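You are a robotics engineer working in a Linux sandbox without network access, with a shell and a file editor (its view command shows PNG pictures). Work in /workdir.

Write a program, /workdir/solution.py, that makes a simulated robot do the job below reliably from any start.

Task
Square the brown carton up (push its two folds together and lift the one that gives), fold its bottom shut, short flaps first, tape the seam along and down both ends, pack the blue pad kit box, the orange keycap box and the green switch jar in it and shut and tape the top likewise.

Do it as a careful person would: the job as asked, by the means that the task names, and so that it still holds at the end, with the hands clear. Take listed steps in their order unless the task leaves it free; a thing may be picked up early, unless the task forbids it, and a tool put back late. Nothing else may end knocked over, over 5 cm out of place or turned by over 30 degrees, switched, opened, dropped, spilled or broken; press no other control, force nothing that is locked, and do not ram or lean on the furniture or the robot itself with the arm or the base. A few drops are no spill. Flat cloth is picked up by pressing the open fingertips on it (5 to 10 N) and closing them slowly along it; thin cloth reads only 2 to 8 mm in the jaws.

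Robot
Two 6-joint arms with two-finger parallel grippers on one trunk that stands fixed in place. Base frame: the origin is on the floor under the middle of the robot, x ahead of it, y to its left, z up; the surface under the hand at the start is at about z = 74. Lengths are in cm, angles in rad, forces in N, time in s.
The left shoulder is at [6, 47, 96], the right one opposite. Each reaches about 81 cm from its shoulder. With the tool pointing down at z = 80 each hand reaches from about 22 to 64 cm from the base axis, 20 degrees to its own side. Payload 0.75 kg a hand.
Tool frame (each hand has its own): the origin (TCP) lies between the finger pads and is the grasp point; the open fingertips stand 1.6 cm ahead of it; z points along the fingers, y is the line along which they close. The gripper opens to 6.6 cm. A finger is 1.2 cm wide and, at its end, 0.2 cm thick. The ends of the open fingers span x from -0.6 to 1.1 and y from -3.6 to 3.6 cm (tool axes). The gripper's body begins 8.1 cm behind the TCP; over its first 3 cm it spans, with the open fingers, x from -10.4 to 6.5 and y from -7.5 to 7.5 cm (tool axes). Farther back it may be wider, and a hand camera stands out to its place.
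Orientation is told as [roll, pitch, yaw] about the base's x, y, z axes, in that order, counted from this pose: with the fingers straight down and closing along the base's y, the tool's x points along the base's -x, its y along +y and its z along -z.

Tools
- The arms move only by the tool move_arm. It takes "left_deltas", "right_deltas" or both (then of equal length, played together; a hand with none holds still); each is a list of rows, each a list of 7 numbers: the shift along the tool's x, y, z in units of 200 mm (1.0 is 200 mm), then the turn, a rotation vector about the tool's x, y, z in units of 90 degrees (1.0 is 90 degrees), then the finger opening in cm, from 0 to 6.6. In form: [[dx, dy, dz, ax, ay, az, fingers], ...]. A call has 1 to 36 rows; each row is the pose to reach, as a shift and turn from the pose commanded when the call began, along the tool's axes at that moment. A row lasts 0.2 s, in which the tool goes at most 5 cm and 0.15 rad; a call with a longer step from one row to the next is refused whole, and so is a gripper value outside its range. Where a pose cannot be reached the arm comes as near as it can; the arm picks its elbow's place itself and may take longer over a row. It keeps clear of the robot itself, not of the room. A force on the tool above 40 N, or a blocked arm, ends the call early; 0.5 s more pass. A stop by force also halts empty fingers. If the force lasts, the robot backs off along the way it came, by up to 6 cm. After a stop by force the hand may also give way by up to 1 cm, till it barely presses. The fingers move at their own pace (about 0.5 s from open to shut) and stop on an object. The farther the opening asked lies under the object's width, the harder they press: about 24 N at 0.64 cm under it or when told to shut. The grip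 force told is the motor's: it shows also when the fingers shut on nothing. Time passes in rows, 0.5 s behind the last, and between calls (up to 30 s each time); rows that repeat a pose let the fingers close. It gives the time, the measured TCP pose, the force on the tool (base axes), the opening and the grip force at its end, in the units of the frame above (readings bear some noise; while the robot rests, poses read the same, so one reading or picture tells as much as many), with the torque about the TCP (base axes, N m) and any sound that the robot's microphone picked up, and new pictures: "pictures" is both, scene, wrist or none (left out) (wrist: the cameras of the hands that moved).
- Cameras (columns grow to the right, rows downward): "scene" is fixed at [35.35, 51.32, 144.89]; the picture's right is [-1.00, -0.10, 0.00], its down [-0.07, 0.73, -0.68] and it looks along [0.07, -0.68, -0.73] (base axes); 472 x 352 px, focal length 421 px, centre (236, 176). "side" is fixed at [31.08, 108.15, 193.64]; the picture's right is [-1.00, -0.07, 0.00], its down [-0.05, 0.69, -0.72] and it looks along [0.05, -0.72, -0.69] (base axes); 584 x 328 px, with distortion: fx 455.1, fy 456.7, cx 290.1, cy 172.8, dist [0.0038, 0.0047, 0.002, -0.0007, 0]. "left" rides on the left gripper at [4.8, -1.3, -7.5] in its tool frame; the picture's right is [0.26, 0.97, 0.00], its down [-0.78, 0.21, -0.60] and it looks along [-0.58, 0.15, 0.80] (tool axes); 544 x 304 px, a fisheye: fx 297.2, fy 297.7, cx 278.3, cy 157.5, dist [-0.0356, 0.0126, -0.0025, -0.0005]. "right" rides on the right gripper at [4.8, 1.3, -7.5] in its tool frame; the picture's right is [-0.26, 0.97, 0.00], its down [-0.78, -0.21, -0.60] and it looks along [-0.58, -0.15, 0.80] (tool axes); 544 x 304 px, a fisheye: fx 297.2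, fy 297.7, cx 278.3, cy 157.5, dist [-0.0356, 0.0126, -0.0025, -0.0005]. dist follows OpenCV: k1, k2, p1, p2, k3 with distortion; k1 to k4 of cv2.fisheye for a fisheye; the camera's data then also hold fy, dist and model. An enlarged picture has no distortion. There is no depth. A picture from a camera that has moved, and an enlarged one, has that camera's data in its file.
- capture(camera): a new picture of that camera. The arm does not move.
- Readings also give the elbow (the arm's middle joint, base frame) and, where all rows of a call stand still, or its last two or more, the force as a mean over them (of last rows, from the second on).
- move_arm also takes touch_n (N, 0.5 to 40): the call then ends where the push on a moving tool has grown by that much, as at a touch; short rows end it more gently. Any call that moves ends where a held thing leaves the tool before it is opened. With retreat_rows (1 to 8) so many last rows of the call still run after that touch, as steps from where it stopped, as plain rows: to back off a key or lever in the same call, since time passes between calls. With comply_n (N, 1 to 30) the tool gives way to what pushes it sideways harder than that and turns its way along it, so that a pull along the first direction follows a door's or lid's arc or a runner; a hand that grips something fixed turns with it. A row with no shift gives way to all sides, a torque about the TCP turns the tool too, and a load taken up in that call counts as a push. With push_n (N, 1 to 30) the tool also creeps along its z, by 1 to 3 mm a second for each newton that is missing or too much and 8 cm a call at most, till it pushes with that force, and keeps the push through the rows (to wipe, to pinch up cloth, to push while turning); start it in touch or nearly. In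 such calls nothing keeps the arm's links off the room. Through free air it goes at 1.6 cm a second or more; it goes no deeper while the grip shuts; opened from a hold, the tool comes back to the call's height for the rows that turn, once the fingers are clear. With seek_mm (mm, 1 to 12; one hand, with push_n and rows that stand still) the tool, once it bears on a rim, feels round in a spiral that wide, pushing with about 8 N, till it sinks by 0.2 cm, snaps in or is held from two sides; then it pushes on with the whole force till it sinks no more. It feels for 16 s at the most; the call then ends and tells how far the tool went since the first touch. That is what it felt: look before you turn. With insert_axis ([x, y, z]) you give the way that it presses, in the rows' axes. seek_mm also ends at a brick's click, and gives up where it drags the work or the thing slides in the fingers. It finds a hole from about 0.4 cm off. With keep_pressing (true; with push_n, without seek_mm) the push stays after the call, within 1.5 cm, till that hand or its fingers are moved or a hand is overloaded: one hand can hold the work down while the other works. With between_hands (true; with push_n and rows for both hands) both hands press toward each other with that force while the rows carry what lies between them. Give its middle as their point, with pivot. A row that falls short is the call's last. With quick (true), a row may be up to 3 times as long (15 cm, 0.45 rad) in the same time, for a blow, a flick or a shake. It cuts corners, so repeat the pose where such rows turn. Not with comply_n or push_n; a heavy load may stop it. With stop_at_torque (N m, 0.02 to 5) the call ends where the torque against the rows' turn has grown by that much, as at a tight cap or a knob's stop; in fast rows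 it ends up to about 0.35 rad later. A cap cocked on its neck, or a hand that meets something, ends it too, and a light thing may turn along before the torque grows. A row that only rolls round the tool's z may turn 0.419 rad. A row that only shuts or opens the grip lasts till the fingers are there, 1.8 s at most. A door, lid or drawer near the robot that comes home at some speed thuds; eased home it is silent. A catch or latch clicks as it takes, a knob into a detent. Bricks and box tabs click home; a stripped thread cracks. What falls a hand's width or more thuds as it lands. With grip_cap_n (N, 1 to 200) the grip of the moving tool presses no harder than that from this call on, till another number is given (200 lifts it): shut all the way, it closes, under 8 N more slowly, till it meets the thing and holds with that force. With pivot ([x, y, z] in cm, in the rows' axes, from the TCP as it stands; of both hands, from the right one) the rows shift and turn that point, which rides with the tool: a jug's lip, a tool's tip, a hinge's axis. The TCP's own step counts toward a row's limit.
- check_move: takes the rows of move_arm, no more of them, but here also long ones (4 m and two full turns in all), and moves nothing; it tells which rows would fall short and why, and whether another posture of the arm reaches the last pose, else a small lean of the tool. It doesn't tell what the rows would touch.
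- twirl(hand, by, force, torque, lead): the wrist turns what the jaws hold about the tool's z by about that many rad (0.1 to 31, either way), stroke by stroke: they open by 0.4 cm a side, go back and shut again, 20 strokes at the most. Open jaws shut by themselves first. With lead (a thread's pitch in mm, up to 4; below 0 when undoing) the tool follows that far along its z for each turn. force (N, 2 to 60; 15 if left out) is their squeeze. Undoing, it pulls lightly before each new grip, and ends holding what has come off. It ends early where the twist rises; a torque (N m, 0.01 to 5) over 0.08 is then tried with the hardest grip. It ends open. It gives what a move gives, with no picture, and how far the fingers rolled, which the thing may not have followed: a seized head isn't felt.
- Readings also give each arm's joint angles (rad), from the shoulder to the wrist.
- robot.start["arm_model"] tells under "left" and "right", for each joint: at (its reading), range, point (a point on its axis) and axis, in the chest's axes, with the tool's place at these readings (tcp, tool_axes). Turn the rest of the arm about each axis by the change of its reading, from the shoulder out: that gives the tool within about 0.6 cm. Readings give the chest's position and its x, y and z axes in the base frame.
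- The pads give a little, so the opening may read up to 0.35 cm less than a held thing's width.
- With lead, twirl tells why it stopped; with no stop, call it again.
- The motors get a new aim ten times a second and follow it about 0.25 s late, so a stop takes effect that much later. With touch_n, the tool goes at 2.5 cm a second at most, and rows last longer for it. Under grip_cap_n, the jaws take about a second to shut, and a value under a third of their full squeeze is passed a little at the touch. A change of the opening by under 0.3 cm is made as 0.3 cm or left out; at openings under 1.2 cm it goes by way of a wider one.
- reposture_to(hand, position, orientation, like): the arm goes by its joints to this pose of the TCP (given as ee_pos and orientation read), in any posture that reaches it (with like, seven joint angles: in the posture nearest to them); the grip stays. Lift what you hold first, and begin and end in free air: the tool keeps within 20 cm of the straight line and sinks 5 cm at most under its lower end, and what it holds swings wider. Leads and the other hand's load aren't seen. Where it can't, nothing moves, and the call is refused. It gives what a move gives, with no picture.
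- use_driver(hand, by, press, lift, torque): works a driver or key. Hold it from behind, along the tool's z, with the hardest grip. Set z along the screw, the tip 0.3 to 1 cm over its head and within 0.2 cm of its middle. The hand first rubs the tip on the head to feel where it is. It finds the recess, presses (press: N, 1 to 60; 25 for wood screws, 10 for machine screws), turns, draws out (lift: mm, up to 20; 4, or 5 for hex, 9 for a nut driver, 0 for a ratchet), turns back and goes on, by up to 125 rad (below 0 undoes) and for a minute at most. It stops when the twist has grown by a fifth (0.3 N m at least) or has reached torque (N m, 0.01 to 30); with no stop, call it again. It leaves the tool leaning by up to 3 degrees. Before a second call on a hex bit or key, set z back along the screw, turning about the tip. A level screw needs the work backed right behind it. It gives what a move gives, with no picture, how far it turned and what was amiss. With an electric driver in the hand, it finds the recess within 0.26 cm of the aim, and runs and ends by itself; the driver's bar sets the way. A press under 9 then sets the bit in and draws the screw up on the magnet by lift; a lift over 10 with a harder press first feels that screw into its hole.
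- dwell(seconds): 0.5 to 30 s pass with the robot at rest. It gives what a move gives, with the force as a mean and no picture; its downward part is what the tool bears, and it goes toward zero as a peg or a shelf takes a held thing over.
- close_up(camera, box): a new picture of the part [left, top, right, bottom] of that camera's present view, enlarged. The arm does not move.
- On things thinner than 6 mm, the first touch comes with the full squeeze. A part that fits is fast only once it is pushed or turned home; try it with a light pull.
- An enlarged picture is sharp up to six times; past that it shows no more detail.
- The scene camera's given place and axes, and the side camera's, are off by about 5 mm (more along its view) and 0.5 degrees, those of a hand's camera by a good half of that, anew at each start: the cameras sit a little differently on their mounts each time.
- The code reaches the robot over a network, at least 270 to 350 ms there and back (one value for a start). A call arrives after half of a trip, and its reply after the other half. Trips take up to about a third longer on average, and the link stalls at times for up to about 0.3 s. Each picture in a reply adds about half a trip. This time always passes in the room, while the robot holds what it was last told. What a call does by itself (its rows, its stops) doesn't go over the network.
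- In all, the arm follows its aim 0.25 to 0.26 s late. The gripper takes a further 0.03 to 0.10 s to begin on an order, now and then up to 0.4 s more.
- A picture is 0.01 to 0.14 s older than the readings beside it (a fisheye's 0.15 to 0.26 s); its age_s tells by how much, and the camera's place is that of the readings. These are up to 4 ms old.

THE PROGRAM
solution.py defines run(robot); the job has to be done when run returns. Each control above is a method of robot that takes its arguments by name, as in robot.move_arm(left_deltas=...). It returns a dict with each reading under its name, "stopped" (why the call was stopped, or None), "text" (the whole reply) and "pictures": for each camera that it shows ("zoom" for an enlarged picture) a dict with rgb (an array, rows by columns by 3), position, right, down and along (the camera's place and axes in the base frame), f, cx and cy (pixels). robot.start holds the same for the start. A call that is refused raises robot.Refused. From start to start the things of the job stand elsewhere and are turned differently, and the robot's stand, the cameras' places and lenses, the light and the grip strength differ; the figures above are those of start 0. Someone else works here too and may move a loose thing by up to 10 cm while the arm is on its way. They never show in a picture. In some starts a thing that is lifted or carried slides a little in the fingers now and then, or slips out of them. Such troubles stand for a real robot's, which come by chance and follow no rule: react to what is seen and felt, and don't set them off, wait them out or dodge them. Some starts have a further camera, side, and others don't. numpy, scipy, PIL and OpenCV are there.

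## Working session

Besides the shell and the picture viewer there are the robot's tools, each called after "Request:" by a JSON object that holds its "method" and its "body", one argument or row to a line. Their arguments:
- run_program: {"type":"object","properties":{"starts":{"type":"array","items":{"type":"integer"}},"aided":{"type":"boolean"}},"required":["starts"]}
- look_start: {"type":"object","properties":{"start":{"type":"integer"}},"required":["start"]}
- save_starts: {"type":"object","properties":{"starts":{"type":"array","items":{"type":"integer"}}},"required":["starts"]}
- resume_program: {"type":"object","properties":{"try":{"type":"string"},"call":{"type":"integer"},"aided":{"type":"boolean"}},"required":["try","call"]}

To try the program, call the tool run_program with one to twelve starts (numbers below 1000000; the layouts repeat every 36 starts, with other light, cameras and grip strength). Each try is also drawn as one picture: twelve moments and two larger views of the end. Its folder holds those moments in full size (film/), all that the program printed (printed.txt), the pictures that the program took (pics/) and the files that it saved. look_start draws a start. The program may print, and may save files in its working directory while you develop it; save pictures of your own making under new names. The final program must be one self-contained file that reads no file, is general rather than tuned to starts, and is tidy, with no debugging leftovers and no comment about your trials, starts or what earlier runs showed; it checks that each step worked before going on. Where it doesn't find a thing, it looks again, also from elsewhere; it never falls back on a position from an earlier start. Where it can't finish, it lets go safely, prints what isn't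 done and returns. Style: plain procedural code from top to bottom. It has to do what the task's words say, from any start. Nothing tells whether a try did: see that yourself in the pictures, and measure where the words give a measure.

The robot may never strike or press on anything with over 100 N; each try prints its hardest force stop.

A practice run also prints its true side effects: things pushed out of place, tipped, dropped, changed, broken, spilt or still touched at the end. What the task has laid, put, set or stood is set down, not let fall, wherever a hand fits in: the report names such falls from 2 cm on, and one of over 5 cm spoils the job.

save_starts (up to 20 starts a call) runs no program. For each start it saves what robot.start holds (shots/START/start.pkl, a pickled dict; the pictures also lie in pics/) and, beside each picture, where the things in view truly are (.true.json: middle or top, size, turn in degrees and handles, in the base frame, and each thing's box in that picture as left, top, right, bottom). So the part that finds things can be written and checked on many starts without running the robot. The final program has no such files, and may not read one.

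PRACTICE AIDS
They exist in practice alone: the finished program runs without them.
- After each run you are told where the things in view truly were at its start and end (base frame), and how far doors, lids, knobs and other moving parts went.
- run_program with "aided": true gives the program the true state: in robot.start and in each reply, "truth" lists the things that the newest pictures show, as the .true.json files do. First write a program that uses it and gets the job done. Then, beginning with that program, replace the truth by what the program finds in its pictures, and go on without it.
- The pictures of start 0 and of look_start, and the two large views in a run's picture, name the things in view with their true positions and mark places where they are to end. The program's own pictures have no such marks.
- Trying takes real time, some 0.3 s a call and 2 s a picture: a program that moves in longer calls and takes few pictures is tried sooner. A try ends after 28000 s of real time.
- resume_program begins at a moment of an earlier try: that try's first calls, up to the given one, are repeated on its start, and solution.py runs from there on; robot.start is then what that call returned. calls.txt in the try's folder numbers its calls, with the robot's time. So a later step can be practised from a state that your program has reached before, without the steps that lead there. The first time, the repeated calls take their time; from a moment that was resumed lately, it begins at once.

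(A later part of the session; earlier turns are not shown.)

```bash
cd /workdir && cat src/c_job.py | sed -n 1,520p
```

```text
# ---------------------------------------------------------------- looking round

PACK_PITCH = 16
PACK_LEANS = [(PACK_PITCH, 0)]
ANY_LEANS = [(pitch, tilt) for tilt in (0, 8, -8, 14, -14) for pitch in (0, 10, -10, 20, -20, 30, -30, 40, -40)]
GUN_STOP = 36.0
FLIP_ROLL = {'left': 10, 'right': 35}
UPRIGHT, SPREAD, CREASED, SHUT = np.array([(0, 0, 0, 0), (0, 0, -30, -30), (90, 90, 50, 50), (90, 90, 90, 90)])


def work_place(end):
    """Where the carton stands while that end is shut: its middle, its seam's direction and the height of its top."""
    x = max(35, min(S['edge'] + 7.5, 36), S['edge'] + 5.5)
    if end == 'bottom':
        return vec(x, -6 + 0.5 * (x - 35), TABLE), way(-14 - 1.7 * (x - 35)), TABLE + FLAP + WALL + BOARD
    return vec(x, -2.5, TABLE), way(-14 - 0.8 * (x - 35)), TABLE + WALL + 2 * BOARD + 0.1


def look_at(c, height):
    """Both hands' cameras look down at a place from either side."""
    eyes = {h: vec(np.clip(c[0] - 20, 14, 24), SIDE[h] * max(SIDE[h] * c[1] + 19, 8), TABLE + 39.5 + 0.8 * height) for h in HANDS}
    go_clear(**{h: look_pose(h, eyes[h], at(c, TABLE + height)) for h in HANDS})
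    return look('left', 'right', 'scene')


def find_tube(c, u=None):
    """The lying carton: its front wall's middle, its direction and the angle at its left fold; and the views of it."""
    for shift in vec((0, -5, 0), (5, -9, 0), (-3, 2, 0)):
        views = look_at(c + shift, 3)
        yaws, search = (range(-130, -49, 8), 22) if u is None else (heading(u) + np.arange(-16, 17, 8), 8)
        x, share, errors = see_tube(views, c, yaws, search)
        told_tube(x, share)  #dev
        if share > 0.5:
            learn(views, errors)
            break
        u = None
    need(share > 0.3, 'the lying carton is not found')
    return at(x, TABLE), way(x[2]), x[3], views


def find_standing(c, f, top, *states):
    """The standing carton, its flaps being about as in one of these states: its place, direction and flap angles; and the views of it."""
    for shift, search, spins in ((0, 6, [0]), (3, 12, [0]), (-3, 16, [0, 45, 90, -45])):
        views = look_at(c + shift * f, top - TABLE - 5)
        fits = [see_standing(views, c, turn(UP, spin) @ f, flaps, 0 if top > TABLE + WALL + FLAP else 90, search) for flaps in states for spin in spins]
        x, share, errors = best_fit(views, standing, BROWN, fits)
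        told_standing(x, share)  #dev
        if share > 0.45:
            learn(views, errors)
            S['carton'] = x
            return at(x, TABLE), way(x[2]), x[4:8], list(map(corrected, views, errors))
    raise Failed('the carton does not stand as it should')


def find_item(name, views=()):
    """Looks for a thing in these views, then where it last lay, then all over the table."""
    seen = next(filter(None, (spot_item(view, name) for view in views)), None)
    last = [S['items'][name][0]] if name in S['items'] else []
    for p in last + [vec(x, y, TABLE) for x, y in ((38, 18), (54, 16), (42, 34), (54, 0), (32, 6))]:
        if not seen:
            go_clear(left=look_pose('left', vec(np.clip(p[0] - 16, 18, 36), max(p[1], 10) + 8, TABLE + 36), p))
            seen = spot_item(*look('left'), name)
    need(seen, f'the {name} is not found')
    told_item(name, seen)  #dev
    S['items'][name] = seen


def find_gun(views=()):
    """Looks for the tape gun in these views, then where it last lay, then all over the table's right side."""
    seen = next(filter(None, map(spot_gun, views)), None)
    last = [S['lies'][0]] if 'lies' in S else []
    for p in last + [vec(x, y, TABLE) for x, y in ((44, -52), (56, -44), (40, -34), (50, -64))]:
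        if not seen:
            go_clear(right=look_pose('right', vec(max(p[0] - 16, 20), p[1] + 3, TABLE + 36), p))
            seen = spot_gun(*look('right'))
    need(seen, 'the tape gun is not found')
    told_gun(seen)  #dev
    S['lies'] = seen
    return seen


def survey():
    """Finds the carton, the things to pack, the tape gun and the free part of the table."""
    c, u, angle, views = find_tube(vec(41, -9, TABLE))
    views = views[:2]
    for eyes in ({'left': ((21, 27, 120), (42, 10)), 'right': ((24, -40, 118), (46, -46))},
                 {'left': ((24, 36, 120), (44, 28)), 'right': ((22, -18, 118), (33, -18))}):
        go_clear(**{h: look_pose(h, vec(*eye), at(target, TABLE)) for h, (eye, target) in eyes.items()})
        views += look(*HANDS)
    for name in ITEMS:
        find_item(name, views[2::2])
    S['home'] = find_gun(views[3:4])
    bare = bare_table(views)
    S['edge'] = table_edge(bare)
    log('edge', S['edge'], EDGES[int(os.getcwd().split('start')[-1]) % 36])  #dev
    S['free'] = bare | (clearance([item_outline(*item) for item in S['items'].values()] + [outline(c, u, -11, 26, -13, 13)]) < 3.5)
    S['free'][:int(2 * S['edge'])] = 0
    return c, u


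# ---------------------------------------------------------------- the three things to pack

def hover(tcp, r, height):
    """Above a grasp, and so far back that the hand's camera keeps the thing in view."""
    return tcp + height / r[2, 2] * r[:, 2] + 0.35 * (height - 3.4) * unit(at(r[:, 0], 0)), r


def off_carton(tcp, r):
    """Whether the hand, coming down to this pose, passes the spread flaps of the carton that is being packed."""
    place, f, _ = work_place('top')
    hull = tcp + HAND_HULL @ r.T - place
    return np.all((hull @ np.cross(UP, f) > 14) | (abs(hull @ f) > 14.5))


def item_grasps(p, along, size, leans):
    """The poses of the left hand that take the thing across its width, the most natural first."""
    length, width, height = size
    natural = heading(shoulder('left') - p)
    ways = [heading(along), heading(along) + 180] if length > width else natural + np.arange(0, 360, 30)
    for pitch, tilt in leans:
        for az in sorted(ways, key=lambda a: abs(wrap(a - natural))):
            r = turn(way(az), tilt) @ axes(-UP - tan(pitch) * way(az), way(az))
            depth, ahead = (2.3, 1.3) if length > width else (1.8, 0.2)
            tcp = tip(at(p, TABLE + max(height - depth, 0.7)) - ahead * pitch / PACK_PITCH * way(az), r)[0]
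            if reachable('left', tcp, r) and reachable('left', tcp + 8 * UP, r):
                yield tcp, r


def packable(p, along, size):
    return any(off_carton(*grasp) for grasp in item_grasps(p, along, size, PACK_LEANS))


def holding(name):
    return -0.7 < opening('left') - S['items'][name][2][1] < 0.4


def take_item(name, leans):
    """Looks again and again on the way down, grips the thing and lifts it; gives the grasp, or None if it has to be tried anew."""
    p, along, size = S['items'][name]
    grasps = sorted(item_grasps(p, along, size, leans), key=lambda grasp: 'carton' in S and not off_carton(*grasp))
    if not grasps:
        return None
    tcp, r = grasps[0]
    go_clear(left=within_reach('left', at(hover(tcp, r, 8)[0], 99), r))
    for height, slack in ((8, 3), (3.4, 1.3)):
        move(left=within_reach('left', *hover(tcp, r, height)))
        settle(['left'])
        seen = see_item(*look('left'), name, [p], [heading(along)], [size], 3)
        told_item(name, seen)  #dev
        if not seen or np.linalg.norm(seen[0] - p) > slack:
            move(left=within_reach('left', *hover(tcp, r, 10)))
            return None
        m = turn(UP, wrap(heading(seen[1]) - heading(along), 180) * (size[0] > size[1]))
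        tcp, r, p, along = seen[0] + m @ (tcp - p), m @ r, seen[0], m @ along
        S['items'][name] = (p, along, size)
    move(left=[hover(tcp, r, 3.2), (tcp, r)], step=1.2)
    if held_up('left') < 1:
        fingers(0, ['left'], grip_cap_n=12)
        move(left=(tcp + 1.5 * UP, r), step=1)
    st('took ' + name[:4], ['left'])  #dev
    if holding(name):
        return tcp, r
    move(left=(tcp + 0.3 * UP, r) if opening('left') < 6 else (None, None))
    fingers(OPEN, ['left'], grip_cap_n=200)
    return None


def outline(c, u, a0, a1, b0, b1):
    n = np.cross(UP, u)
    return np.array([(c + a * u + b * n)[:2] for a, b in ((a0, b0), (a1, b0), (a1, b1), (a0, b1))])


def item_outline(p, along, size, more=0.0):
    a, b = size[0] / 2, size[1] / 2 + more
    return outline(p, along, -a, a, -b, b)


def clearance(shapes, free=1):
    """A map, two cells to the cm, of the distance from these outlines (below zero inside them) and from what is not free."""
    free = np.ones((200, 300), np.uint8) * free
    for shape in shapes:
        cv2.fillConvexPoly(free, cv2.convexHull(np.round((shape + (0, 75))[:, ::-1] * 2).astype(np.int32)), 0)
    return (cv2.distanceTransform(free, cv2.DIST_L2, 5) - cv2.distanceTransform(1 - free, cv2.DIST_L2, 5)) / 2


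def least(field, shape):
    t = np.linspace(0, 1, 8)[:, None, None]
    cells = np.round((shape * t + np.roll(shape, 1, 0) * (1 - t) + (0, 75)).reshape(-1, 2) * 2).astype(int)
    return field[np.clip(cells[:, 0], 0, 199), np.clip(cells[:, 1], 0, 299)].min()


def work_room(c, u, goal):
    """The outlines that the carton and the hands will sweep."""
    right = way(-90)
    zones = [np.vstack([outline(c, u, -11.5, 26.5, -13, 13), outline(goal, right, -11.5, 26.5, -13, 13)]),
             outline(goal, right, -17, 26, -13.5, 13.5), outline(goal, right, -26.5, 0, -6.5, 0.5)]
    for place, f, _ in map(work_place, ('bottom', 'top')):
        zones += [outline(place, f, -15, 19, -10, 10), outline(place, f, -3.5, 3.5, 0, 23)]
    return zones + [outline(place, f, -17, 17, 0, 17.5)]


def better_spots(name, zones, carton):
    """Free spots, the best first, for a thing that lies in these zones or cannot be packed from where it is; none if it may stay."""
    needed, (p, along, size) = clearance(zones), S['items'][name]
    now = least(needed, item_outline(p, along, size)) if packable(p, along, size) else -99
    taken = clearance([item_outline(*item, 0.5) for other, item in S['items'].items() if other != name] + [carton], S['free'])
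    spots = []
    for q in [vec(x, y, TABLE) for x in range(24, 60) for y in range(8, 44) if now < -0.5]:
        for direction in map(way, (0, 45, 90, 135) if size[0] > size[1] else [0]):
            room = least(taken, item_outline(q, direction, size, 1.0))
            free = least(needed, item_outline(q, direction, size)) if room > 1 else now
            if free > now + 1:
                far = max(np.linalg.norm((q - shoulder('left'))[:2]) - 53, 0)
                spots.append((min(free, 2) + 0.5 * min(room, 2.5) - 0.3 * far - 0.02 * np.linalg.norm(q - p), q, direction))
    return [spot[1:] for spot in sorted(spots, key=lambda spot: -spot[0])]


def placings(item, grasp, spots):
    """The poses within reach that set the held thing down on one of these spots, so that it can be packed from there."""
    (p, along, size), (tcp, r) = item, grasp
    for spot, direction in spots:
        if packable(spot, direction, size):
            turns = [turn(UP, heading(direction) - heading(along) + k) for k in range(0, 360, 180 if size[0] > size[1] else 30)]
            for end, m in sorted(((spot + m @ (tcp - p), m @ r) for m in turns), key=lambda e: abs(joints('left', *e)[5])):
                if reachable('left', end, m) and reachable('left', end + 6 * UP, m) and ('carton' not in S or off_carton(end, m)):
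                    yield end, m


def set_aside(name, spots):
    """Carries a thing to one of these spots, or back if the way is blocked, and looks where it lies."""
    if not any(packable(*spot, S['items'][name][2]) for spot in spots):
        return log('no spot', name[:4], S['items'][name][0]) if spots else None  #dev
        #final return
    grasp = take_item(name, ANY_LEANS)
    if grasp:
        (p, along, size), (tcp, r) = S['items'][name], grasp
        goals = next(placings(S['items'][name], grasp, spots), grasp), grasp
        log('aside', name[:4], p[:2], goals[0][0][:2])  #dev
        move(left=(tcp + 6 * UP, r), step=2)
        for end, m in goals:
            if holding(name) and not (travel(left=(end + 6 * UP, m)) or move(left=(end + 2.5 * UP, m), step=2)):
                break
        if holding(name):
            settle(['left'])
            move(left=(end - 0.2 * UP, m), step=1)
        end, m = pose('left')
        S['items'][name] = (at(end + m @ r.T @ (p - tcp), TABLE), way(heading(m @ r.T @ along)), size)
        fingers(OPEN, ['left'], grip_cap_n=200)
        move(left=within_reach('left', end + 10 * UP, m))
    find_item(name)


def clear_room(zones, carton):
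    for name in list(ITEMS) * 4:
        set_aside(name, better_spots(name, zones, carton))


def put_in(name, grasp, c, f):
    """Lowers the thing across the carton onto its floor, the hand leaning so that it clears the walls."""
    l, (tcp, r) = np.cross(UP, f), grasp
    width = S['items'][name][2][1]
    end = {'blue pad kit box': -1, 'orange keycap box': 1}.get(name, 0)
    inside = r.T @ (S['items'][name][0] - tcp)
    m = turn(l, -17 * end) @ axes(-UP - tan(PACK_PITCH) * l, l)
    foot = at(c, TABLE + 2 * BOARD) + (end * (4 + width / 2) * f + width / 2 * sin(17) * UP if end else -2 * l - BOARD * UP)

    def carry(height, inward=3.0):
        return within_reach('left', foot + height * UP - end * inward * f - m @ inside, m)

    move(left=[(tcp + 8 * UP, r), within_reach('left', at(tcp, 98), r)])
    if holding(name):
        travel(left=carry(20))
    if holding(name):
        move(left=carry(16), step=1.5)
        settle(['left'])
        move(left=[carry(10), carry(3), carry(1.2), carry(1.2, 0)], step=1.2)
        st('in', ['left']); DEV.get('zoom') and (told_in(c, f), zoom('in', c + 9 * UP, 16), shot('in', 'left'))  #dev
        move(left=carry(-0.2, 0), step=0.6)
        st('down', ['left']); DEV.get('zoom') and told_in(c, f)  #dev
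        fingers(min(OPEN, width + 1.2), ['left'], grip_cap_n=200)
        DEV.get('zoom') and (told_in(c, f), zoom('open', c + 9 * UP, 16))  #dev
        move(left=[shifted('left', 3 * UP - 1.2 * end * f), carry(10, 2), carry(19, 2)], step=2)
    fingers(OPEN, ['left'], grip_cap_n=200)


def pack(c, f, top):
    """Packs the things one by one, each until it shows inside the carton; gives the carton's place and flap angles."""
    c, f, flaps, views = find_standing(c, f, top, SPREAD)
    for name in ITEMS:
        for _ in range(6):
            find_item(name)
            set_aside(name, better_spots(name, [outline(c, f, -17, 17, -17, 16)], outline(c, f, -12, 12, -12, 12)))
            grasp = take_item(name, PACK_LEANS)
            if grasp:
                put_in(name, grasp, c, f)
                c, f, flaps, views = find_standing(c, f, top, SPREAD)
                told_packed(c, f)  #dev
                if shows_inside(views, c, f, name):
                    del S['items'][name]
                    break
        need(name not in S['items'], f'the {name} is not packed')
        mark('packed')  #dev
    return c, f, flaps


# ---------------------------------------------------------------- squaring the carton

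def squaring_place(gun, nose):
    """Where the flat carton has to lie so that the right hand, leaning at its fold, keeps off the tape gun."""
    roll, handle = (gun + turn(UP, heading(nose)) @ p for p in (GUN_ROLL, vec(-10, -0.75, 0)))
    x = max(np.clip(roll[0] - 5.5, 37, 39), S['edge'] + 9)
    return vec(x, max(-9, roll[1] + (38 if roll[0] > 40 else 46), min(handle[1] + 42, -2)), TABLE)


def finger_on(hand, p, spot):
    """The pose that has the shut fingers' end at p, leaning as far as it takes to reach spot."""
    out = at(spot - shoulder(hand), 0)
    lean = np.clip(3 * (np.linalg.norm(out) - 50) + 0.75 * (spot[2] - TABLE), 0, 24)
    return tip(p, axes(tan(lean) * unit(out) - UP, SIDE[hand] * np.cross(out, UP)), 0)


def drag(c, u, goal, yaw, spots, top, above, press):
    """Presses the fingertips on these spots of the carton and slides it to goal, turning it by yaw."""
    def spot(hand, t, z):
        return at(c + t * (goal - c) + turn(UP, heading(u) + t * yaw) @ spots[hand], z)

    def touch(hand, t, z):
        return finger_on(hand, spot(hand, t, z), max((spot(hand, k, top) for k in (0, 1)), key=lambda p: np.linalg.norm(p - shoulder(hand))))

    travel(**{h: (*within_reach(h, *touch(h, 0, top + above)[:2]), 0) for h in spots})
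    settle(spots)
    move(**{h: touch(h, 0, top + 1.6) for h in spots}, step=0.8)
    bear_down(spots, press)
    st('press', spots)  #dev
    z = {h: (S['aim'][h][0] + S['aim'][h][1] @ vec(0.4, 0, 1.6))[2] for h in spots}
    move(**{h: [touch(h, t, z[h]) for t in (0.25, 0.5, 0.75, 1)] for h in spots}, step=1)
    st('dragged', spots)  #dev
    move(**{h: shifted(h, np.clip(at(S['aim'][h][0] - pose(h)[0], 0), -1, 1)) for h in spots}, step=0.5)
    move(**{h: [(*pose(h), 0), within_reach(h, pose(h)[0] + 8 * UP, pose(h)[1])] for h in spots})


def drag_flat(c, u, goal, angle):
    """Slides the flat carton until it lies square before the robot at goal; or, out of the left hand's reach, half way there."""
    spots, yaw = {'left': vec(-7, -8, 0), 'right': vec(20, -5, 0)}, wrap(-90 - heading(u))
    spot = c + turn(UP, heading(u)) @ spots['left']
    if not reachable('left', *finger_on('left', spot, spot)[:2], 0.03):
        spots, yaw, goal = {'right': vec(7.5, 0, 0) - 3 * turn(UP, -heading(u)) @ unit(c - goal)}, 0, c + 8 * unit(goal - c)
    drag(c, u, goal, yaw, spots, TABLE + 2 * BOARD, 6.3 + WIDTH * sin(angle), 0.35)
    return goal, turn(UP, yaw) @ u


def fold_stop(c, u, push, height, lean=32, g=0.0):
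    """The left hand's pose with its fingertips at the left fold."""
    n = np.cross(UP, u)
    r = axes(tan(lean) * u - UP, -n)
    return tip(c - 3 * n + (push - LENGTH / 2) * u + (height + g * sin(lean)) * UP, r, g, np.sign(r[2, 1]) * g / 2)


def right_fold(c, u, angle, push, press):
    return c - 3 * np.cross(UP, u) + (LENGTH / 2 + (WIDTH - press) * cos(angle) - push) * u + (BOARD + (WIDTH - press) * sin(angle)) * UP


def pop_open(c, u, fork, prop):
    """Pushes the two folds together and lifts the right one. Each hand's lower finger is a foot that sets how high the other meets the fold."""
    r = axes(-tan(29) * u - UP, -np.cross(UP, u))
    lift = dict.fromkeys(HANDS, 0.0)

    def stop(push, height, lean=32):
        return fold_stop(c, u, push, height + lift['left'], lean, prop)

    def forked(p):
        return tip(p + lift['right'] * UP, r, fork, np.sign(r[2, 1]) * (fork / 2 + 0.2))

    def edge(out, height):
        return forked(right_fold(c, u, 0, -out, 0) + (height + fork / 2 + 0.2 - BOARD) * UP)

    def lever(*steps):
        """Gives the distance that is left between the hands."""
        move(left=[stop(min(p, 1.5), -0.2, np.clip(a - 10, 32, 43)) for a, p in steps], right=[forked(right_fold(c, u, a, p, a / 200)) for a, p in steps], step=0.7)
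        return gap(pose('left'), pose('right'))[0]

    travel(left=stop(-2, 7), right=edge(2, 7))
    settle()
    move(left=stop(-2, 1.6), right=edge(2, 1.6), step=0.8)
    bear_down(HANDS, 0.42)
    table = {h: pose(h)[0][2] for h in HANDS}
    lift.update(left=table['left'] - stop(0, 0)[0][2], right=table['right'] - edge(0, 0)[0][2])
    log('lift', np.round(list(lift.values()), 2).tolist(), fork, prop)  #dev
    low = dict.fromkeys(HANDS, 0.15)
    move(left=stop(-2, 0.8), right=edge(2, 0.8))
    for out in (1.9, 1.6, 1.2, 0.8, 0.3, -0.3):
        move(left=stop(-out, low['left']), right=edge(out, low['right']), step=0.5)
        for h in HANDS:
            hover = pose(h)[0][2] - table[h]
            low[h] += 0.15 if hover < 0.03 and out > 0.5 else min(0.14 - hover, 0)
    log('hover', [round(pose(h)[0][2] - table[h], 2) for h in HANDS], 'span', round(gap(pose('left'), pose('right'))[0], 2))  #dev
    move(left=[stop(p, low['left'] - 0.1) for p in (0.7, 1.1, 1.4, 1.7)], step=0.3,
         right=[edge(-0.9, low['right']), edge(-1.3, 1.7), edge(-1.9, 1.7), edge(-2.5, 1.7)])
    given = lever((14, 2.2)) - lever((22, 1.7), (35, 1.0))
    log('given', round(given, 2)); st('35'); note('35')  #dev
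    if given > 0.6:
        lever((50, 0.5), (65, 0.3), (80, 0.3), (90, 0.2), (75, 0), (60, 0), (45, -0.3), (32, -1))
    else:
        lever((22, 1.2), (8, 1.0), (3, 0))
    move(left=shifted('left', -2 * u + 2 * UP), right=shifted('right', 3 * u + UP), step=0.8)


def bend_square(c, u, angle):
    """With the left fold stopped, the right hand goes astride the raised fold and bends the walls so far past square that they stay square."""
    r = axes(-tan(35) * u - UP, -np.cross(UP, u))

    def astride(deg, push=0.0, press=0.0):
        g, back = np.interp(deg, (55, 90), (3.2, 4.5)), 3.35 - 2.2 * max(tan(deg - 90), 0)
        return tip(right_fold(c, u, deg, push, press) - back * u + BOARD * UP, r, g, np.sign(r[2, 1]) * g / 2)

    def clear(deg, push, rise=0.6):
        p, _, g = astride(deg, push)
        return p + rise * UP, r, g

    travel(left=fold_stop(c, u, -2, 7), right=clear(angle, -4, 5))
    settle()
    move(left=fold_stop(c, u, -2, 1.6), right=clear(angle, -4, 1), step=0.8)
    bear_down(['left'], 0.42)
    lift = pose('left')[0][2] - fold_stop(c, u, 0, 0)[0][2]
    steps = np.linspace(angle, 90, 7)
    move(left=fold_stop(c, u, -0.4, lift + 0.1), right=clear(angle, -0.6, 0.8), step=0.7)
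    stopped = move(left=[fold_stop(c, u, 0.3, lift - 0.15, np.clip(a - 10, 32, 43)) for a in steps], right=[clear(a, 0.3) for a in steps], step=0.7)
    st('90', ['right']); note('90')  #dev
    if stopped or not bear_down(['right'], 0.5, 2.5):
        move(right=[clear(a, -1) for a in (80, 65, 50, 35)], step=1)
        move(left=shifted('left', -2 * u + 2 * UP), right=shifted('right', 4 * u + UP), step=1)
        return
    press = astride(90)[0][2] - S['aim']['right'][0][2]
    log('press', round(press, 2))  #dev
    move(right=astride(95, 0, press), step=0.7)
    move(left=[fold_stop(c, u, -6, 3, 43), fold_stop(c, u, -16, 18, 43)])
    for a in range(100, 137, 6):
        move(right=astride(a, 0, press - 0.4 * (a > 115)), step=0.8)
    st('136', ['right']); note('136')  #dev
    wait(4)
    for a in range(130, 89, -8):
        move(right=astride(a, 0, press - 0.8), step=0.6)
    for by in (u + 1.5 * UP, 2 * u + 3.5 * UP):
        move(right=shifted('right', by), step=0.8)


def square(c, u, goal):
    """Makes a square tube of the flat carton; gives its place, direction and angle."""
    feet = [(1.3, 0), (1.55, 0), (1.05, 0), (1.3, 0.35), (1.8, 0), (0.8, 0.35), (1.3, 0)]
    for _ in range(20):
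        c, u, angle, _ = find_tube(c, u)
        mark('tube')  #dev
        if 80 < angle < 104:
            return c, u, angle
        astray = max(np.linalg.norm(c - goal), abs(heading(u) + 90) / 2.5)
        if astray > (1.6 if angle < 9 else 5.5) and angle < 50:
            c, u = drag_flat(c, u, goal, angle)
        elif angle >= 9:
            bend_square(c, u, angle)
        elif feet:
            pop_open(c, u, *feet.pop(0))
    raise Failed('the carton is not squared up')


def stand_up(c, u, angle):
    """Takes the lying tube by its upper wall and stands it bottom up on the work place."""
    w = np.cross(UP, u)
    r = axes(w, u)
    middle = c + 7.5 * cos(angle) * u + (BOARD + 7.5 * sin(angle)) * UP
    edge = c + 15 * cos(angle) * u + (BOARD * 1.5 + 15 * sin(angle)) * UP - (WALL / 2 + FLAP) * w
    travel(right=(*within_reach('right', at(c, 101) - 5 * w + 12 * u, axes(-UP, u - w)), OPEN))

    def enter(depth, rise=0.0):
        poses = [(edge + depth * w + (rise - max(depth, 0) / 2 * tan(dip)) * UP, turn(-u, dip) @ r) for dip in range(0, 27, 2)]
        return next((p for p in poses if reachable('right', *p)), poses[-1])

    if move(right=[enter(-3.5, 6), enter(-3.5, 0.8)] + [enter(d) for d in (-1, 2, 5, 7, 8.6)], step=1.5):
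        return move(right=[enter(-3.5, 0.8), enter(-3.5, 8)], step=1.5)
    fingers(0, ['right'])
    st('pinch', ['right'])  #dev
    place, f, _ = work_place('bottom')
    via, yaw = vec(37, -11, TABLE), wrap(heading(-f) - heading(u))

    def carry(p, height, pitch, spin=0.0):
        m = turn(UP, spin) @ turn(-u, pitch)
        return at(p, TABLE + height) + m @ (edge + 8.6 * w - middle), m @ r

    path = [carry(middle + t * (via - middle), h, a) for t, h, a in ((0, 9.9, 0), (0.4, 13.9, 15), (0.8, 15.9, 35), (1, 16.4, 55), (1, 16.2, 75), (1, 15.4, 90))]
    path += [carry(via, 15.4, 90, t * yaw) for t in (0.33, 0.66, 1)] + [carry(place, 15.4, 90, yaw)]
    for _ in range(3):
        if move(right=path, step=2) and opening('right') > 0.1:
            path = [shifted('right', vec(2, 0, 1))] + path[np.argmin([gap(p, pose('right'))[1] for p in path]):]
        else:
            break
    move(right=carry(place, WALL / 2 + FLAP - 0.3, 90, yaw), step=0.7)
    fingers(3, ['right'])
    move(right=shifted('right', 13 * UP))


def shift_carton(c, f, top, goal, g):
    """Takes the open carton by its right long flap and wall and sets it down where it should stand."""
    def grip(p, f, rise):
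        return at(p, top + FLAP - BOARD - 7.5 + rise) - (WIDTH + BOARD) / 2 * np.cross(UP, f), axes(-UP, -f)

    travel(right=(*within_reach('right', *grip(c, f, 12)), OPEN))
    settle(['right'])
    move(right=[within_reach('right', *grip(c, f, 8)), grip(c, f, 0)], step=1.5)
    fingers(0, ['right'])
    move(right=[grip(c, f, 1.2), grip(goal, g, 1.2), grip(goal, g, -0.2)], step=1)
    fingers(4, ['right'])
    move(right=within_reach('right', *grip(goal, g, 13)))


# ---------------------------------------------------------------- flaps

def flap_pose(hand, c, f, top, long, angle, radius, g, lean, back, rise=0.0):
    """The hand's pose that has its outer fingertip on a flap, leaning outward and toward the shoulder; and the flap's own way."""
    inward = -SIDE[hand] * np.cross(UP, f) if long else SIDE[hand] * f
```

```bash
cd /workdir && cat src/c_job.py | sed -n 520,1030p
```

```text
    inward = -SIDE[hand] * np.cross(UP, f) if long else SIDE[hand] * f
    x = -f if long else SIDE[hand] * np.cross(UP, f)
    hinge = at(c, top - BOARD * (1 if long else 2)) - (WIDTH if long else LENGTH) / 2 * inward
    along, out = sin(angle) * inward + cos(angle) * UP, sin(angle) * UP - cos(angle) * inward
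    for more in range(0, 21, 2):
        r = axes(tan(lean) * inward - tan(back + more) * x - UP, x)
        p = tip(hinge + radius * along + BOARD * out + rise * UP, r, abs(g), -np.sign(r[:, 1] @ inward) * g / 2)
        if stretch(hand, *p[:2]) < REACH:
            break
    return p, along


def both(step):
    return step if isinstance(step, dict) else dict.fromkeys(HANDS, step)


def flap_moves(place, steps, step=1.0):
    return move(**{h: [flap_pose(h, *place, *both(s)[h])[0] for s in steps] for h in both(steps[0])}, step=step)


def flap_approach(place, first):
    """Comes in along each flap, which lies a good twenty degrees inside of its first step, and from above."""
    paths = {}
    for h, s in both(first).items():
        (p, r, g), _ = flap_pose(h, *place, *s)
        along = flap_pose(h, *place, min(s[0] + 22, 0), *s[1:])[1]
        paths[h] = [(p + 3 * along + (1.5 + 2 * np.hypot(*along[:2]) + 1.5 * (s[2] < 0)) * UP, r, g), (p + 3 * along, r, g), (p, r, g)]
    travel(**{h: path[0] for h, path in paths.items()})
    move(**paths, step=1.5)
    settle()


def flap_push(place, steps):
    """Pushes flaps through these steps, making up for what each arm trails; tells whether they went freely."""
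    trail = {h: np.zeros(3) for h in HANDS}
    for step in map(both, steps):
        goals = {h: flap_pose(h, *place, *s) for h, s in step.items()}
        for _ in range(3):
            stopped = move(**{h: (p - trail[h], r, g) for h, ((p, r, g), _) in goals.items()}, step=0.7)
            flap_note(step, place) if DEV.get('flaps') else None  #dev
            if stopped or any(opening(h) > abs(s[2]) + 0.8 or held_up(h) > 3.5 for h, s in step.items()):
                log('  flap blocked'); flap_note(step, place); zoom('blocked', at(place[0], place[2] + 2), 17)  #dev
                return False
            behind = 0
            for h, ((p, _, _), along) in goals.items():
                miss = trail[h] + 0.8 * (pose(h)[0] - p)
                miss -= (miss @ along) * along * (step[h][0] < 100)
                miss *= min(1, 3 / max(np.linalg.norm(miss), 1e-6))
                behind = max(behind, np.linalg.norm(miss - trail[h]) * (step[h][0] < 60))
                trail[h] = miss
            if behind < 0.5:
                break
    return True


def flap_leave():
    move(**{h: (*pose(h), 4.5) for h in HANDS}, step=1.5)
    move(**{h: within_reach(h, at(pose(h)[0], 103), pose(h)[1]) for h in HANDS}, step=1.5)


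SHORT_STEPS = [(-24, 5, 5, 8, 24), (5, 5, 4.4, 14, 24), (20, 5, 4.4, 17, 23), (36, 5, 4.4, 21, 20), (54, 5, 4.4, 26, 15),
               (72, 5, 4.4, 29, 10), (90, 5, 4.4, 30, 7), (98, 4.8, 2.6, 27, 6), (108, 4.6, 0, 22, 6), (122, 4.5, 0, 15, 5),
               (133, 4.4, 0, 11, 5), (142, 4.3, 0, 7, 5), (149, 4.3, 0, 5, 5), (155, 4.3, 0, 4, 5)]
LONG_STEPS = [(-35, 5.2, 4.8, 28, 0), (-15, 5, 4.4, 28, 0), (5, 5.2, 4.2, 30, 0), (15, 5.2, 4.2, 32, 0), (25, 5.2, 4.2, 36, 0), (36, 5.2, 4.2, 40, 0),
              (48, 5.1, 4.2, 46, 0), (62, 5, 3.6, 51, 0), (78, 4.8, 2.6, 50, 0), (93, 4.8, 1.6, 46, 0)]
LONG_HOLD = (94, 4, 0, 42, 0)
LONG_RELEASE = [(70, 5, 1.6, 44, 0), (45, 5.2, 1.6, 42, 0), (30, 5.5, 1.6, 42, 0, 5)]


def fold_shorts(c, f, top, now, most):
    """Folds the short flaps in and creases them, bent past flat, so that they stay down."""
    place = (c, f, top, False)
    steps = [{h: max((t for t in SHORT_STEPS if t[0] <= min(s[0], most[h]))) for h in HANDS} for s in SHORT_STEPS if s[0] > min(min(now) - 35, 60)]
    flap_approach(place, {h: (min(s[0], angle - 24), *s[1:]) for (h, s), angle in zip(steps[0].items(), now)})
    if not flap_push(place, steps[1:] + steps[-1:]):
        return flap_leave()
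    flap_moves(place, [(120, 4.3, 0, 14, 5), (90, 4.5, 0, 14, 8), (60, 5, 0, 14, 14), (60, 5, 0, 14, 26, 8)], 1.5)


def long_start(now):
    return min(now, 0) - 22, 5.2, 4.8, 28, 0


def long_steps(now):
    """The steps that bring a long flap from this angle to flat."""
    return [s for s in LONG_STEPS if s[0] > now - 10]


def fold_longs(c, f, top, now):
    """Folds and creases both long flaps at once."""
    place = (c, f, top, True)
    flap_approach(place, dict(zip(HANDS, map(long_start, now))))
    if not flap_push(place, long_steps(min(*now, 0)) + LONG_STEPS[-1:]):
        return flap_leave()
    flap_moves(place, LONG_RELEASE, 1.5)


def fold_longs_in_turn(c, f, top, now):
    """The left hand, astride its long flap, keeps the near short flap down while the right folds the other; then it folds its own."""
    place, now = (c - 5 * f, f, top, True), np.minimum(now, 0)
    flap_approach(place, {'left': (now[0] - 22, 5.5, OPEN, 12, 5), 'right': long_start(now[1])})
    astride = (0, -1.4, 5.8, 10, 5)
    steps = [{'left': (-65, 2.3, OPEN, 12, 5)}, {'left': astride}] + [{'left': astride, 'right': s} for s in long_steps(now[1])[:-1] + [LONG_HOLD]]
    if not flap_push(place, steps):
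        return flap_leave()
    flap_moves(place, [{'left': s} for s in ((-70, 2, OPEN, 12, 5), (-45, 5.5, OPEN, 15, 5), (-38, 5, 4.8, 28, 0))], 1.5)
    if not flap_push(place, [{'left': s} for s in long_steps(-8) + LONG_STEPS[-1:]]):
        return flap_leave()
    flap_moves(place, LONG_RELEASE, 1.5)


def fold_last_long(c, f, top, now):
    """One hand presses its flap shut and so keeps the carton in place while the other folds the flap that still stands."""
    place, (hand, other) = (c, f, top, True), [HANDS[k] for k in np.argsort(now)]
    flap_approach(place, {hand: long_start(min(now)), other: long_steps(20)[0]})
    if not flap_push(place, [{other: s} for s in long_steps(40)[:-1] + [LONG_HOLD, (99, *LONG_HOLD[1:])]]):
        return flap_leave()
    if not flap_push(place, [{hand: s} for s in long_steps(min(*now, 0)) + LONG_STEPS[-1:]]):
        return flap_leave()
    flap_moves(place, LONG_RELEASE, 1.5)


def spread_longs(c, f, top):
    """Hooks the long flaps from inside and bends them outward to make room for the hand."""
    place = (c, f, top, True)
    flap_approach(place, (24, 5.2, -OPEN, 8, 8))
    flap_push(place, [(angle, 5.2, -OPEN, 8, 8) for angle in (0, -12, -24, -36, -50, -64)])
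    note('spread')  #dev
    flap_moves(place, [(-45, 5.2, -OPEN, 8, 8), (-15, 5.5, -OPEN, 8, 8), (-15, 5.5, -OPEN, 8, 8, 8)], 1.5)


# ---------------------------------------------------------------- taping

def gun_path(c, nose):
    """From the lying gun's handle up to where it has swung against the hand, which lies back on the way to keep the gun nearly level."""
    tcp = at(c, TABLE + 2.9) + turn(UP, heading(nose)) @ GUN_GRIP
    options = sorted(((yaw, roll) for yaw in range(-10, 11, 2) for roll in range(-6, 7, 2)), key=np.linalg.norm)
    for back in range(35, -1, -5):
        for yaw, roll in options:
            r = turn(UP, yaw) @ turn(nose, roll) @ axes(-UP, nose)
            path = [(at(tcp + 5 * (a / 62) ** 2 * nose, TABLE + 20.85 * sin(a + 8)), turn(np.cross(nose, UP), back * a / (62 - back)) @ r)
                    for a in np.linspace(0, 62 - back, 5)]
            path.append((path[-1][0] + UP, path[-1][1]))
            q = np.array([joints('right', *p) for p in path + [(path[-1][0] + 12 * UP, path[-1][1]), (tcp + 9 * UP, r)]])
            if np.ptp(q[:, 5]) < 1.2 and np.abs(q[:, 5]).max() < HIGH[5] - 0.06 and q[:, 4].min() > 0.2:
                return path
    raise Failed('the tape gun is out of reach')


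def gun_pose(c, f, top, a, h, lean, across=0.0):
    """The right hand's pose that has the roller a along the seam and h over it, the gun leaning toward the robot as nearly so as the arm reaches."""
    l, (roller, gun) = np.cross(UP, f), S['gun']
    turns = [turn(l, -lean - more) @ np.column_stack([-UP, f, -l]) @ gun.T for more in sorted(range(-12, 13), key=abs)]
    poses = [(at(c, top + h) + a * f + across * l - r @ roller, r) for r in turns]
    return min(poses, key=lambda p: max(stretch('right', *p), REACH + 0.4))


def roller_at(c, f, top):
    """How far the roller is along the seam, and how high over it."""
    p, r = pose('right')
    return np.array([f, UP]) @ (p + r @ S['gun'][0] - at(c, top))


def holding_gun():
    return 1.6 < opening('right') < 2.8 and S['grip']['right'] == 0 and S['reply']['right_grasp_force'] > 3


def reach_for_gun(c, nose):
    """Comes down over the gun's handle, looking at it on the way; gives the path that lifts it, or None if it no longer lies there."""
    path = gun_path(c, nose)
    travel(right=(path[0][0] + 14 * UP, path[0][1], OPEN))
    for height in (10, 4):
        move(right=(path[0][0] + height * UP, path[0][1]))
        settle(['right'])
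        seen = see_gun(*look('right'), [np.r_[c[:2], heading(nose)]], 3, True)
        told_gun(seen)  #dev
        if not seen or np.linalg.norm(seen[0] - c) > 2.8:
            return None
        across = np.cross(UP, nose)
        shift = (seen[0] - c + GUN_GRIP[0] * (seen[1] - nose)) @ across * across
        c, path = c + shift, [(p + shift, r) for p, r in path]
    return path


def take_gun():
    """Lifts the gun's handle in a loose grip, so that it swings against the hand, and then holds it tight."""
    for _ in range(5):
        last = S['lies'][0]
        c, nose = find_gun()
        if np.linalg.norm(c - last) > 4:
            S['home'] = (S['home'][0] + (c - last) / 2, S['home'][1])
        path = reach_for_gun(c, nose)
        if path and not move(right=(*path[0], 5), step=1.5):
            fingers(0, ['right'], grip_cap_n=10)
            if holding_gun():
                move(right=path[1:], step=1.5)
            fingers(0 if holding_gun() else 5, ['right'], grip_cap_n=200)
            st('gun up', ['right'])  #dev
            if holding_gun():
                move(right=within_reach('right', at(path[-1][0], 102), path[-1][1]))
            if holding_gun():
                gun = axes(vec(cos(GUN_STOP), 0, -sin(GUN_STOP)), vec(sin(GUN_STOP), 0, cos(GUN_STOP))).T
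                S['gun'] = (gun @ (GUN_ROLLER - GUN_GRIP + 0.5 * way(0)), gun)
                return
            find_gun()
    raise Failed('the tape gun is not picked up')


def lay_gun():
    """Lowers the gun, nearly level, onto its nose and lays down its handle, which turns in the fingers."""
    c, nose = S['lies'] = S['home']
    path = gun_path(c - 1.2 * nose, nose)
    above = within_reach('right', at(path[-1][0], 102), path[-1][1])
    if travel(right=above) and holding_gun():
        reposture('right', *above)
    need(gap(pose('right'), above)[0] < 3 or not holding_gun(), 'the tape gun is not put back')
    for point in path[::-1]:
        gun_state('  lay') if DEV.get('gun') else None  #dev
        if holding_gun():
            move(right=point, step=1.5)
    fingers(5, ['right'])
    move(right=shifted('right', 9 * UP))


def return_gun():
    """Puts the gun back, anew if it has slipped and come to lie elsewhere."""
    for last in (False, False, True):
        if holding_gun():
            lay_gun()
        (c, nose), (home, direction) = find_gun(), S['home']
        log('   gun off home', (c - home)[:2], round(wrap(heading(nose) - heading(direction))))  #dev
        if last or (np.linalg.norm(c - home) < 3.5 and nose @ direction > cos(20)):
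            return
        take_gun()


def sight_side(c, f, top):
    """The left camera sees the held gun and the carton from the side, until the roller is where it is thought to be. Tells whether it is."""
    l = np.cross(UP, f)
    for ahead in (2, 4, 0, 6, 3):
        go_clear(left=look_pose('left', at(c, top + 14) + ahead * f + 32 * l, at(c, top + 3) + 10 * f))
        settle(['right'])
        (p, r), (roller, gun) = pose('right'), S['gun']
        view, known = onto_side(*look('left'), standing(S['carton']))
        (seen, seen_axes), share = see_from_side(view, p + r @ roller, r @ gun, f)
        told_held(f'side {known:.2f}', seen, seen_axes, share, c, f, top)  #dev
        if known > 0.5 and share > 0.45:
            S['gun'] = (r.T @ (seen - p), r.T @ seen_axes)
            roll((c, f, top), [(15, 1.5, 18)], 1)
            if np.linalg.norm(np.cross(seen - p - r @ roller, l)) < 1.2:
                return True
    return False


def sight_front(c, f, top, widest, bias=(0, 0)):
    """The left camera sees the held gun along the seam: that tells how far it is off the seam and tilted."""
    l, (p, r), (roller, gun) = np.cross(UP, f), pose('right'), S['gun']
    view = onto_seam(*look('left'), c, f, top)
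    (seen, seen_axes), share = see_from_front(view, p + r @ roller, r @ gun, f, np.arange(-widest, widest + 1.0))
    told_held('front', seen, seen_axes, share, c, f, top)  #dev
    r, tilt = S['aim']['right'][1], np.degrees(np.arcsin(seen_axes[2, 2])) - bias[1]
    S['gun'] = (roller + r.T @ l * ((seen - c) @ l - bias[0]), r.T @ turn(f, -tilt) @ r @ gun)


def hold_seam(c, f, top):
    """The left hand's open fingers press both long flaps shut near the robot; tells whether neither flap has got between them."""
    r = axes(tan(25) * f - UP, -f)
    spot = at(c, top) + max(-6.5, (S['edge'] + 1.5 - c[0]) / f[0]) * f + 0.3 * np.cross(UP, f)
    travel(left=tip(spot + 9 * UP, r, OPEN))
    settle(['left'])
    move(left=[tip(spot + 5 * UP, r, OPEN), tip(spot + UP, r, OPEN), tip(spot - 0.6 * UP, r, 4)], step=1)
    move(left=tip(spot - 1.5 * UP, r, 4), step=0.5)
    st('hold', ['left'])  #dev
    return held_up('left') < 2


def hold_beside(c, f, top):
    """The left hand makes way for the gun and, leaning in from the left, presses its shut fingers on the flap."""
    l = np.cross(UP, f)
    r, spot = axes(tan(10) * f - l - UP, -f), at(c, top) + 2 * f + 6 * l
    way_there = vec((-8, 2, 4), (0, 1, 3), (0, 0, 1), (0, 0.4, -1.1)) @ np.array([f, l, UP])
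    move(left=[shifted('left', 3.5 * UP)] + [tip(spot + p, r, 0) for p in way_there], step=1.5)


def roll(place, steps, step):
    return move(right=[gun_pose(*place, *s) for s in steps], step=step, spin=0.05)


def rub_far_wall(place):
    """Rolls down and up the far wall, harder and to either side until the tape has been heard to run."""
    start = S['rips']
    for a, across in ((8.7, 0.8), (8, 0.8), (7.6, -0.2), (7.2, 1.9)):
        roll(place, [(14.5, -1.5, 7, across)], 1)
        before = S['rips']  #dev
        roll(place, [(a, -1.5, 7, across)], 0.5)
        pressed = S['rips']  #dev
        roll(place, [(a, -5.8, 7, across)], 0.3)
        gun_note('wall', *place); down = S['rips']  #dev
        roll(place, [(a, -0.5, 7, across)], 0.3)
        log('     rips', a, across, pressed - before, down - pressed, S['rips'] - down)  #dev
        if S['rips'] - start > 2 or not holding_gun():
            break


def climb_corner(place):
    """Rolls over the far corner; tells whether the roller rests on top."""
    for a, h in ((9.9, 2.3), (9.0, 3.4), (8.0, 4.5)):
        roll(place, [(a + 0.1, h - 1.2, 12, 0.3), (a + 0.4, h, 12), (a, h - 0.4, 12), (a, -0.8, 12), (min(a, 8.5) - 0.3, -1.0, 10)], 0.25)
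        gun_note('on', *place)  #dev
        if roller_at(*place)[0] < 11.5 and roller_at(*place)[1] > 0:
            return holding_gun()
    return False


def roll_along(place, end):
    """Rolls along the seam to this station; tells whether the roller got there on top."""
    roll(place, [(min(roller_at(*place)[0], 8.5) - 0.2, -1.0, 10), (end, -1.0, 10)], 0.5)
    gun_note('along', *place)  #dev
    a, h = roller_at(*place)
    return holding_gun() and a < end + 3.5 and h > -0.3


def lay_strip(place, line):
    """With the flaps held shut: sights the gun onto the seam and rolls it up the far wall and along the top."""
    for widest in (6, 3):
        settle(['right'])
        sight_front(*place, widest)
        roll(place, [(15, 1.5, 18)], 1)
    gun_note('hover', *place); mark('hover')  #dev
    rub_far_wall(line)
    if holding_gun() and climb_corner(line):
        sight_front(*place, 4, (-0.2, -2))
        if roll_along(line, 2.5):
            hold_beside(*place)
            roll_along(line, -9)


def tape(c, f, top, across):
    """Brings the gun in from the right, sights it, lays one strip and takes it away again."""
    l = np.cross(UP, f)
    place, line = (c, f, top), (c + across * l, f, top)
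    p, r = gun_pose(*place, 15.5, 2.5, 18)
    outside = (at(p - 26 * l - 3 * f, 106), r)
    travel(right=outside)
    move(right=[(p - 14 * l, r), (p, r)])
    if holding_gun() and sight_side(*place):
        if hold_seam(*line):
            lay_strip(place, line)
        move(left=[shifted('left', -4 * S['aim']['left'][1][:, 2]), shifted('left', 5 * l + 8 * UP)], step=1)
        mark('taped')  #dev
    a, h = roller_at(*place)
    rise = 3 * f if a > 11.5 else max(6.5 - h, 0) * UP
    move(right=[shifted('right', rise), shifted('right', rise - 12 * l)], step=2)
    travel(right=outside)


def untaped(c, f, top, views):
    """Looks at both ends of the carton too, and names the stretches that lack tape."""
    l, x = np.cross(UP, f), np.r_[S['carton'][:4], SHUT, S['carton'][8]]
    go_clear(left=look_pose('left', at(c, top + 12) - 22 * f + 17 * l, at(c, top - 2) - 10 * f),
             right=look_pose('right', at(c, top + 13) + 19 * f - 19 * l, at(c, top - 2) + 10 * f))
    close = [onto_carton(view, standing(x)) for view in look(*HANDS)]
    marks = tape_marks(close, x)
    marks[1] = np.convolve(tape_marks(views[:2] + close, x)[1], (0.5, 0.5), 'valid')
    log('   marks', ' | '.join(' '.join('%d' % (100 * v) for v in m) for m in marks))  #dev
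    return [name for name, mark in zip(('far end', 'seam', 'near end'), marks) if mark.min() < 0.07]


def tape_end(end, c, f, top, flaps):
    """Lays a strip from either end, turning the carton round in between, and more as long as a stretch has not stuck; gives the carton's place."""
    missing, states = ['seam'], [flaps]
    for across in (0, 0, 0.4, -0.4, 0, 0.4, -0.4):
        if 'near end' in missing and 'far end' not in missing:
            f = -f
        c, f = slide_in_place(end, c, f, states)
        mark('ready')  #dev
        rest('left')
        take_gun()
        tape(c, f, top, across)
        return_gun()
        c, f, flaps, views = find_standing(c, f, top, *([SHUT, CREASED] if 'seam' in missing else [SHUT]))
        shut = min(flaps[2:]) > 80
        missing, states = (untaped(c, f, top, views), [SHUT]) if shut else (['seam'], [flaps])
        note('closed', True, 14); log('missing', missing); mark('closed')  #dev
        if not missing:
            break
    need(shut, f'the {end} is not taped')
    S['flaws'] += [f"the {end}'s {name} is not wholly taped" for name in missing]
    return c, f


# ---------------------------------------------------------------- shutting an end, turning the carton over

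def astray(c, f, goal, g):
    """By how many degrees the standing carton has to be turned, if it is not where it should be; else None."""
    yaw = wrap(heading(g) - heading(f))
    log('placed?', (c - goal)[:2], round(-yaw))  #dev
    return yaw if np.linalg.norm(c - goal) > 2 or abs(yaw) > 6 else None


def slide_in_place(end, c, f, states):
    """Slides and turns the carton, its upper flaps folded, by two fingertips at opposite corners; gives where it then stands."""
    goal, g, top = work_place(end)
    for _ in range(7):
        yaw = astray(c, f, goal, g)
        if yaw is None:
            break
        steps = 1 + abs(yaw) // 66
        to = goal if steps == 1 else vec(max(goal[0], S['edge'] + 10), goal[1], TABLE)
        corner = max((vec(i, j, 0) for i in (-7.5, 7.5) for j in (-5, 5)), key=lambda p: (turn(UP, heading(f) + yaw / steps / 2) @ p)[1])
        need(np.linalg.norm(c - goal) < 14, 'the carton has got out of reach')
        drag(c, f, to, yaw / steps, {h: SIDE[h] * corner for h in HANDS}, top, 9, 0.6)
        c, f, *_ = find_standing(to, turn(UP, yaw / steps) @ f, top, *states)
    return c, f


def stand_ready(end, c, f, flaps):
    """Sees that the open carton stands on its work place."""
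    goal, g, top = work_place(end)
    for _ in range(3):
        yaw = astray(c, f, goal, g)
        if yaw is None:
            break
        turned = turn(UP, np.clip(yaw, -40, 40)) @ f
        shift_carton(c, f, top, goal, turned)
        c, f, flaps, _ = find_standing(goal, turned, top, UPRIGHT)
    return c, f, top, flaps


def erect(c, u, goal):
    """Squares the carton and stands it bottom up on its work place, anew if it has fallen over."""
    for last in (False, False, True):
        c, u, angle = square(c, u, goal)
        rest('left')
        stand_up(c, u, angle)
        mark('standing')  #dev
        try:
            return stand_ready('bottom', *find_standing(*work_place('bottom'), UPRIGHT)[:3])
        except Failed:
            need(not last, 'the carton is not stood up')
            u = None


def shut_end(end, c, f, top, flaps):
    """Folds the upper flaps, short ones first; gives the carton's place and flap angles."""
    packed = end == 'top'
    most, least_rest = ({'left': 133, 'right': 149}, vec(70, 80)) if packed else (both(155), vec(83, 83))
    for _ in range(3):
        fold_shorts(c, f, top, flaps[:2], most)
        c, f, flaps, _ = find_standing(c, f, top, np.r_[85, 85, flaps[2:]])
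        mark('shorts')  #dev
        if all(flaps[:2] > least_rest):
            break
    need(min(flaps[:2]) > 65, f'the short {end} flaps are not folded')
    for _ in range(4):
        if max(flaps[2:]) > 36:
            fold_last_long(c, f, top, flaps[2:])
        elif packed or min(flaps[:2]) < 80:
            fold_longs_in_turn(c, f, top, flaps[2:])
        else:
            fold_longs(c, f, top, flaps[2:])
        c, f, flaps, _ = find_standing(c, f, top, np.r_[np.minimum(flaps[:2], 89), 50, 50])
        mark('longs')  #dev
        if min(flaps[2:]) > 36:
            break
    need(min(flaps[2:]) > 33, f'the long {end} flaps are not folded')
    return c, f, top, flaps


def flip(c, f):
    """Takes the carton between the fingertips of both hands by its long walls and turns it over."""
    grip = FLAP + 2.8
    height = WALL + FLAP + BOARD - grip
    place, g, _ = work_place('top')
    place, g = vec(max(place[0] + 0.5, S['edge'] + 10), place[1] - 0.3, TABLE), turn(UP, 2) @ g
    via = vec(max(38, place[0]), -4, TABLE)

    def hands(p, z, f, out, roll):
        l = np.cross(UP, f)
        return {h: tip(at(p, TABLE + z) + SIDE[h] * (WIDTH / 2 + BOARD + out) * l, turn(l, roll + FLIP_ROLL[h]) @ axes(-SIDE[h] * l, -f), 4) for h in HANDS}

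    def play(steps, step):
        path = [hands(*s) for s in steps]
        return move(**{h: [p[h] for p in path] for h in HANDS}, step=step, spin=0.09)

    travel(**hands(c, 22, f, 4, 0))
    play([(c, grip, f, 2.5, 0)], 2)
    settle()
    play([(c, grip, f, -1.2, 0)], 0.5)
    st('squeeze'); note('squeeze')  #dev
    play([(c, grip + 2, f, -1.2, 0)] + [(via, 21, way(-12), -1.2, a) for a in range(0, 181, 30)] + [(place, height + 4, g, -1.2, 180)], 1.5)
    st('turned'); note('turned')  #dev
    bear_down(HANDS, 0.4, 4.5)
    st('down'); note('down')  #dev
    height = np.mean([pose(h)[0][2] for h in HANDS]) - TABLE
    play([(place, height, g, 2.5, 180), (place, 24, g, 4, 180)], 2)


def turn_over(c, f):
    """Turns the carton until its taped end no longer shows; gives its place and flap angles."""
    for _ in range(3):
        flip(*slide_in_place('bottom', c, f, [SHUT]))
        c, f, flaps, views = find_standing(*work_place('top'), UPRIGHT)
        log('   still taped?', np.median(tape_marks(views[:2], np.r_[S['carton'][:4], SHUT, 0])[1]))  #dev
        if np.median(tape_marks(views[:2], np.r_[S['carton'][:4], SHUT, 0])[1]) < 0.25:
            return c, f, flaps
        c, f, *_ = find_standing(c, f, work_place('bottom')[2], SHUT)
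    raise Failed('the carton is not turned over')
```

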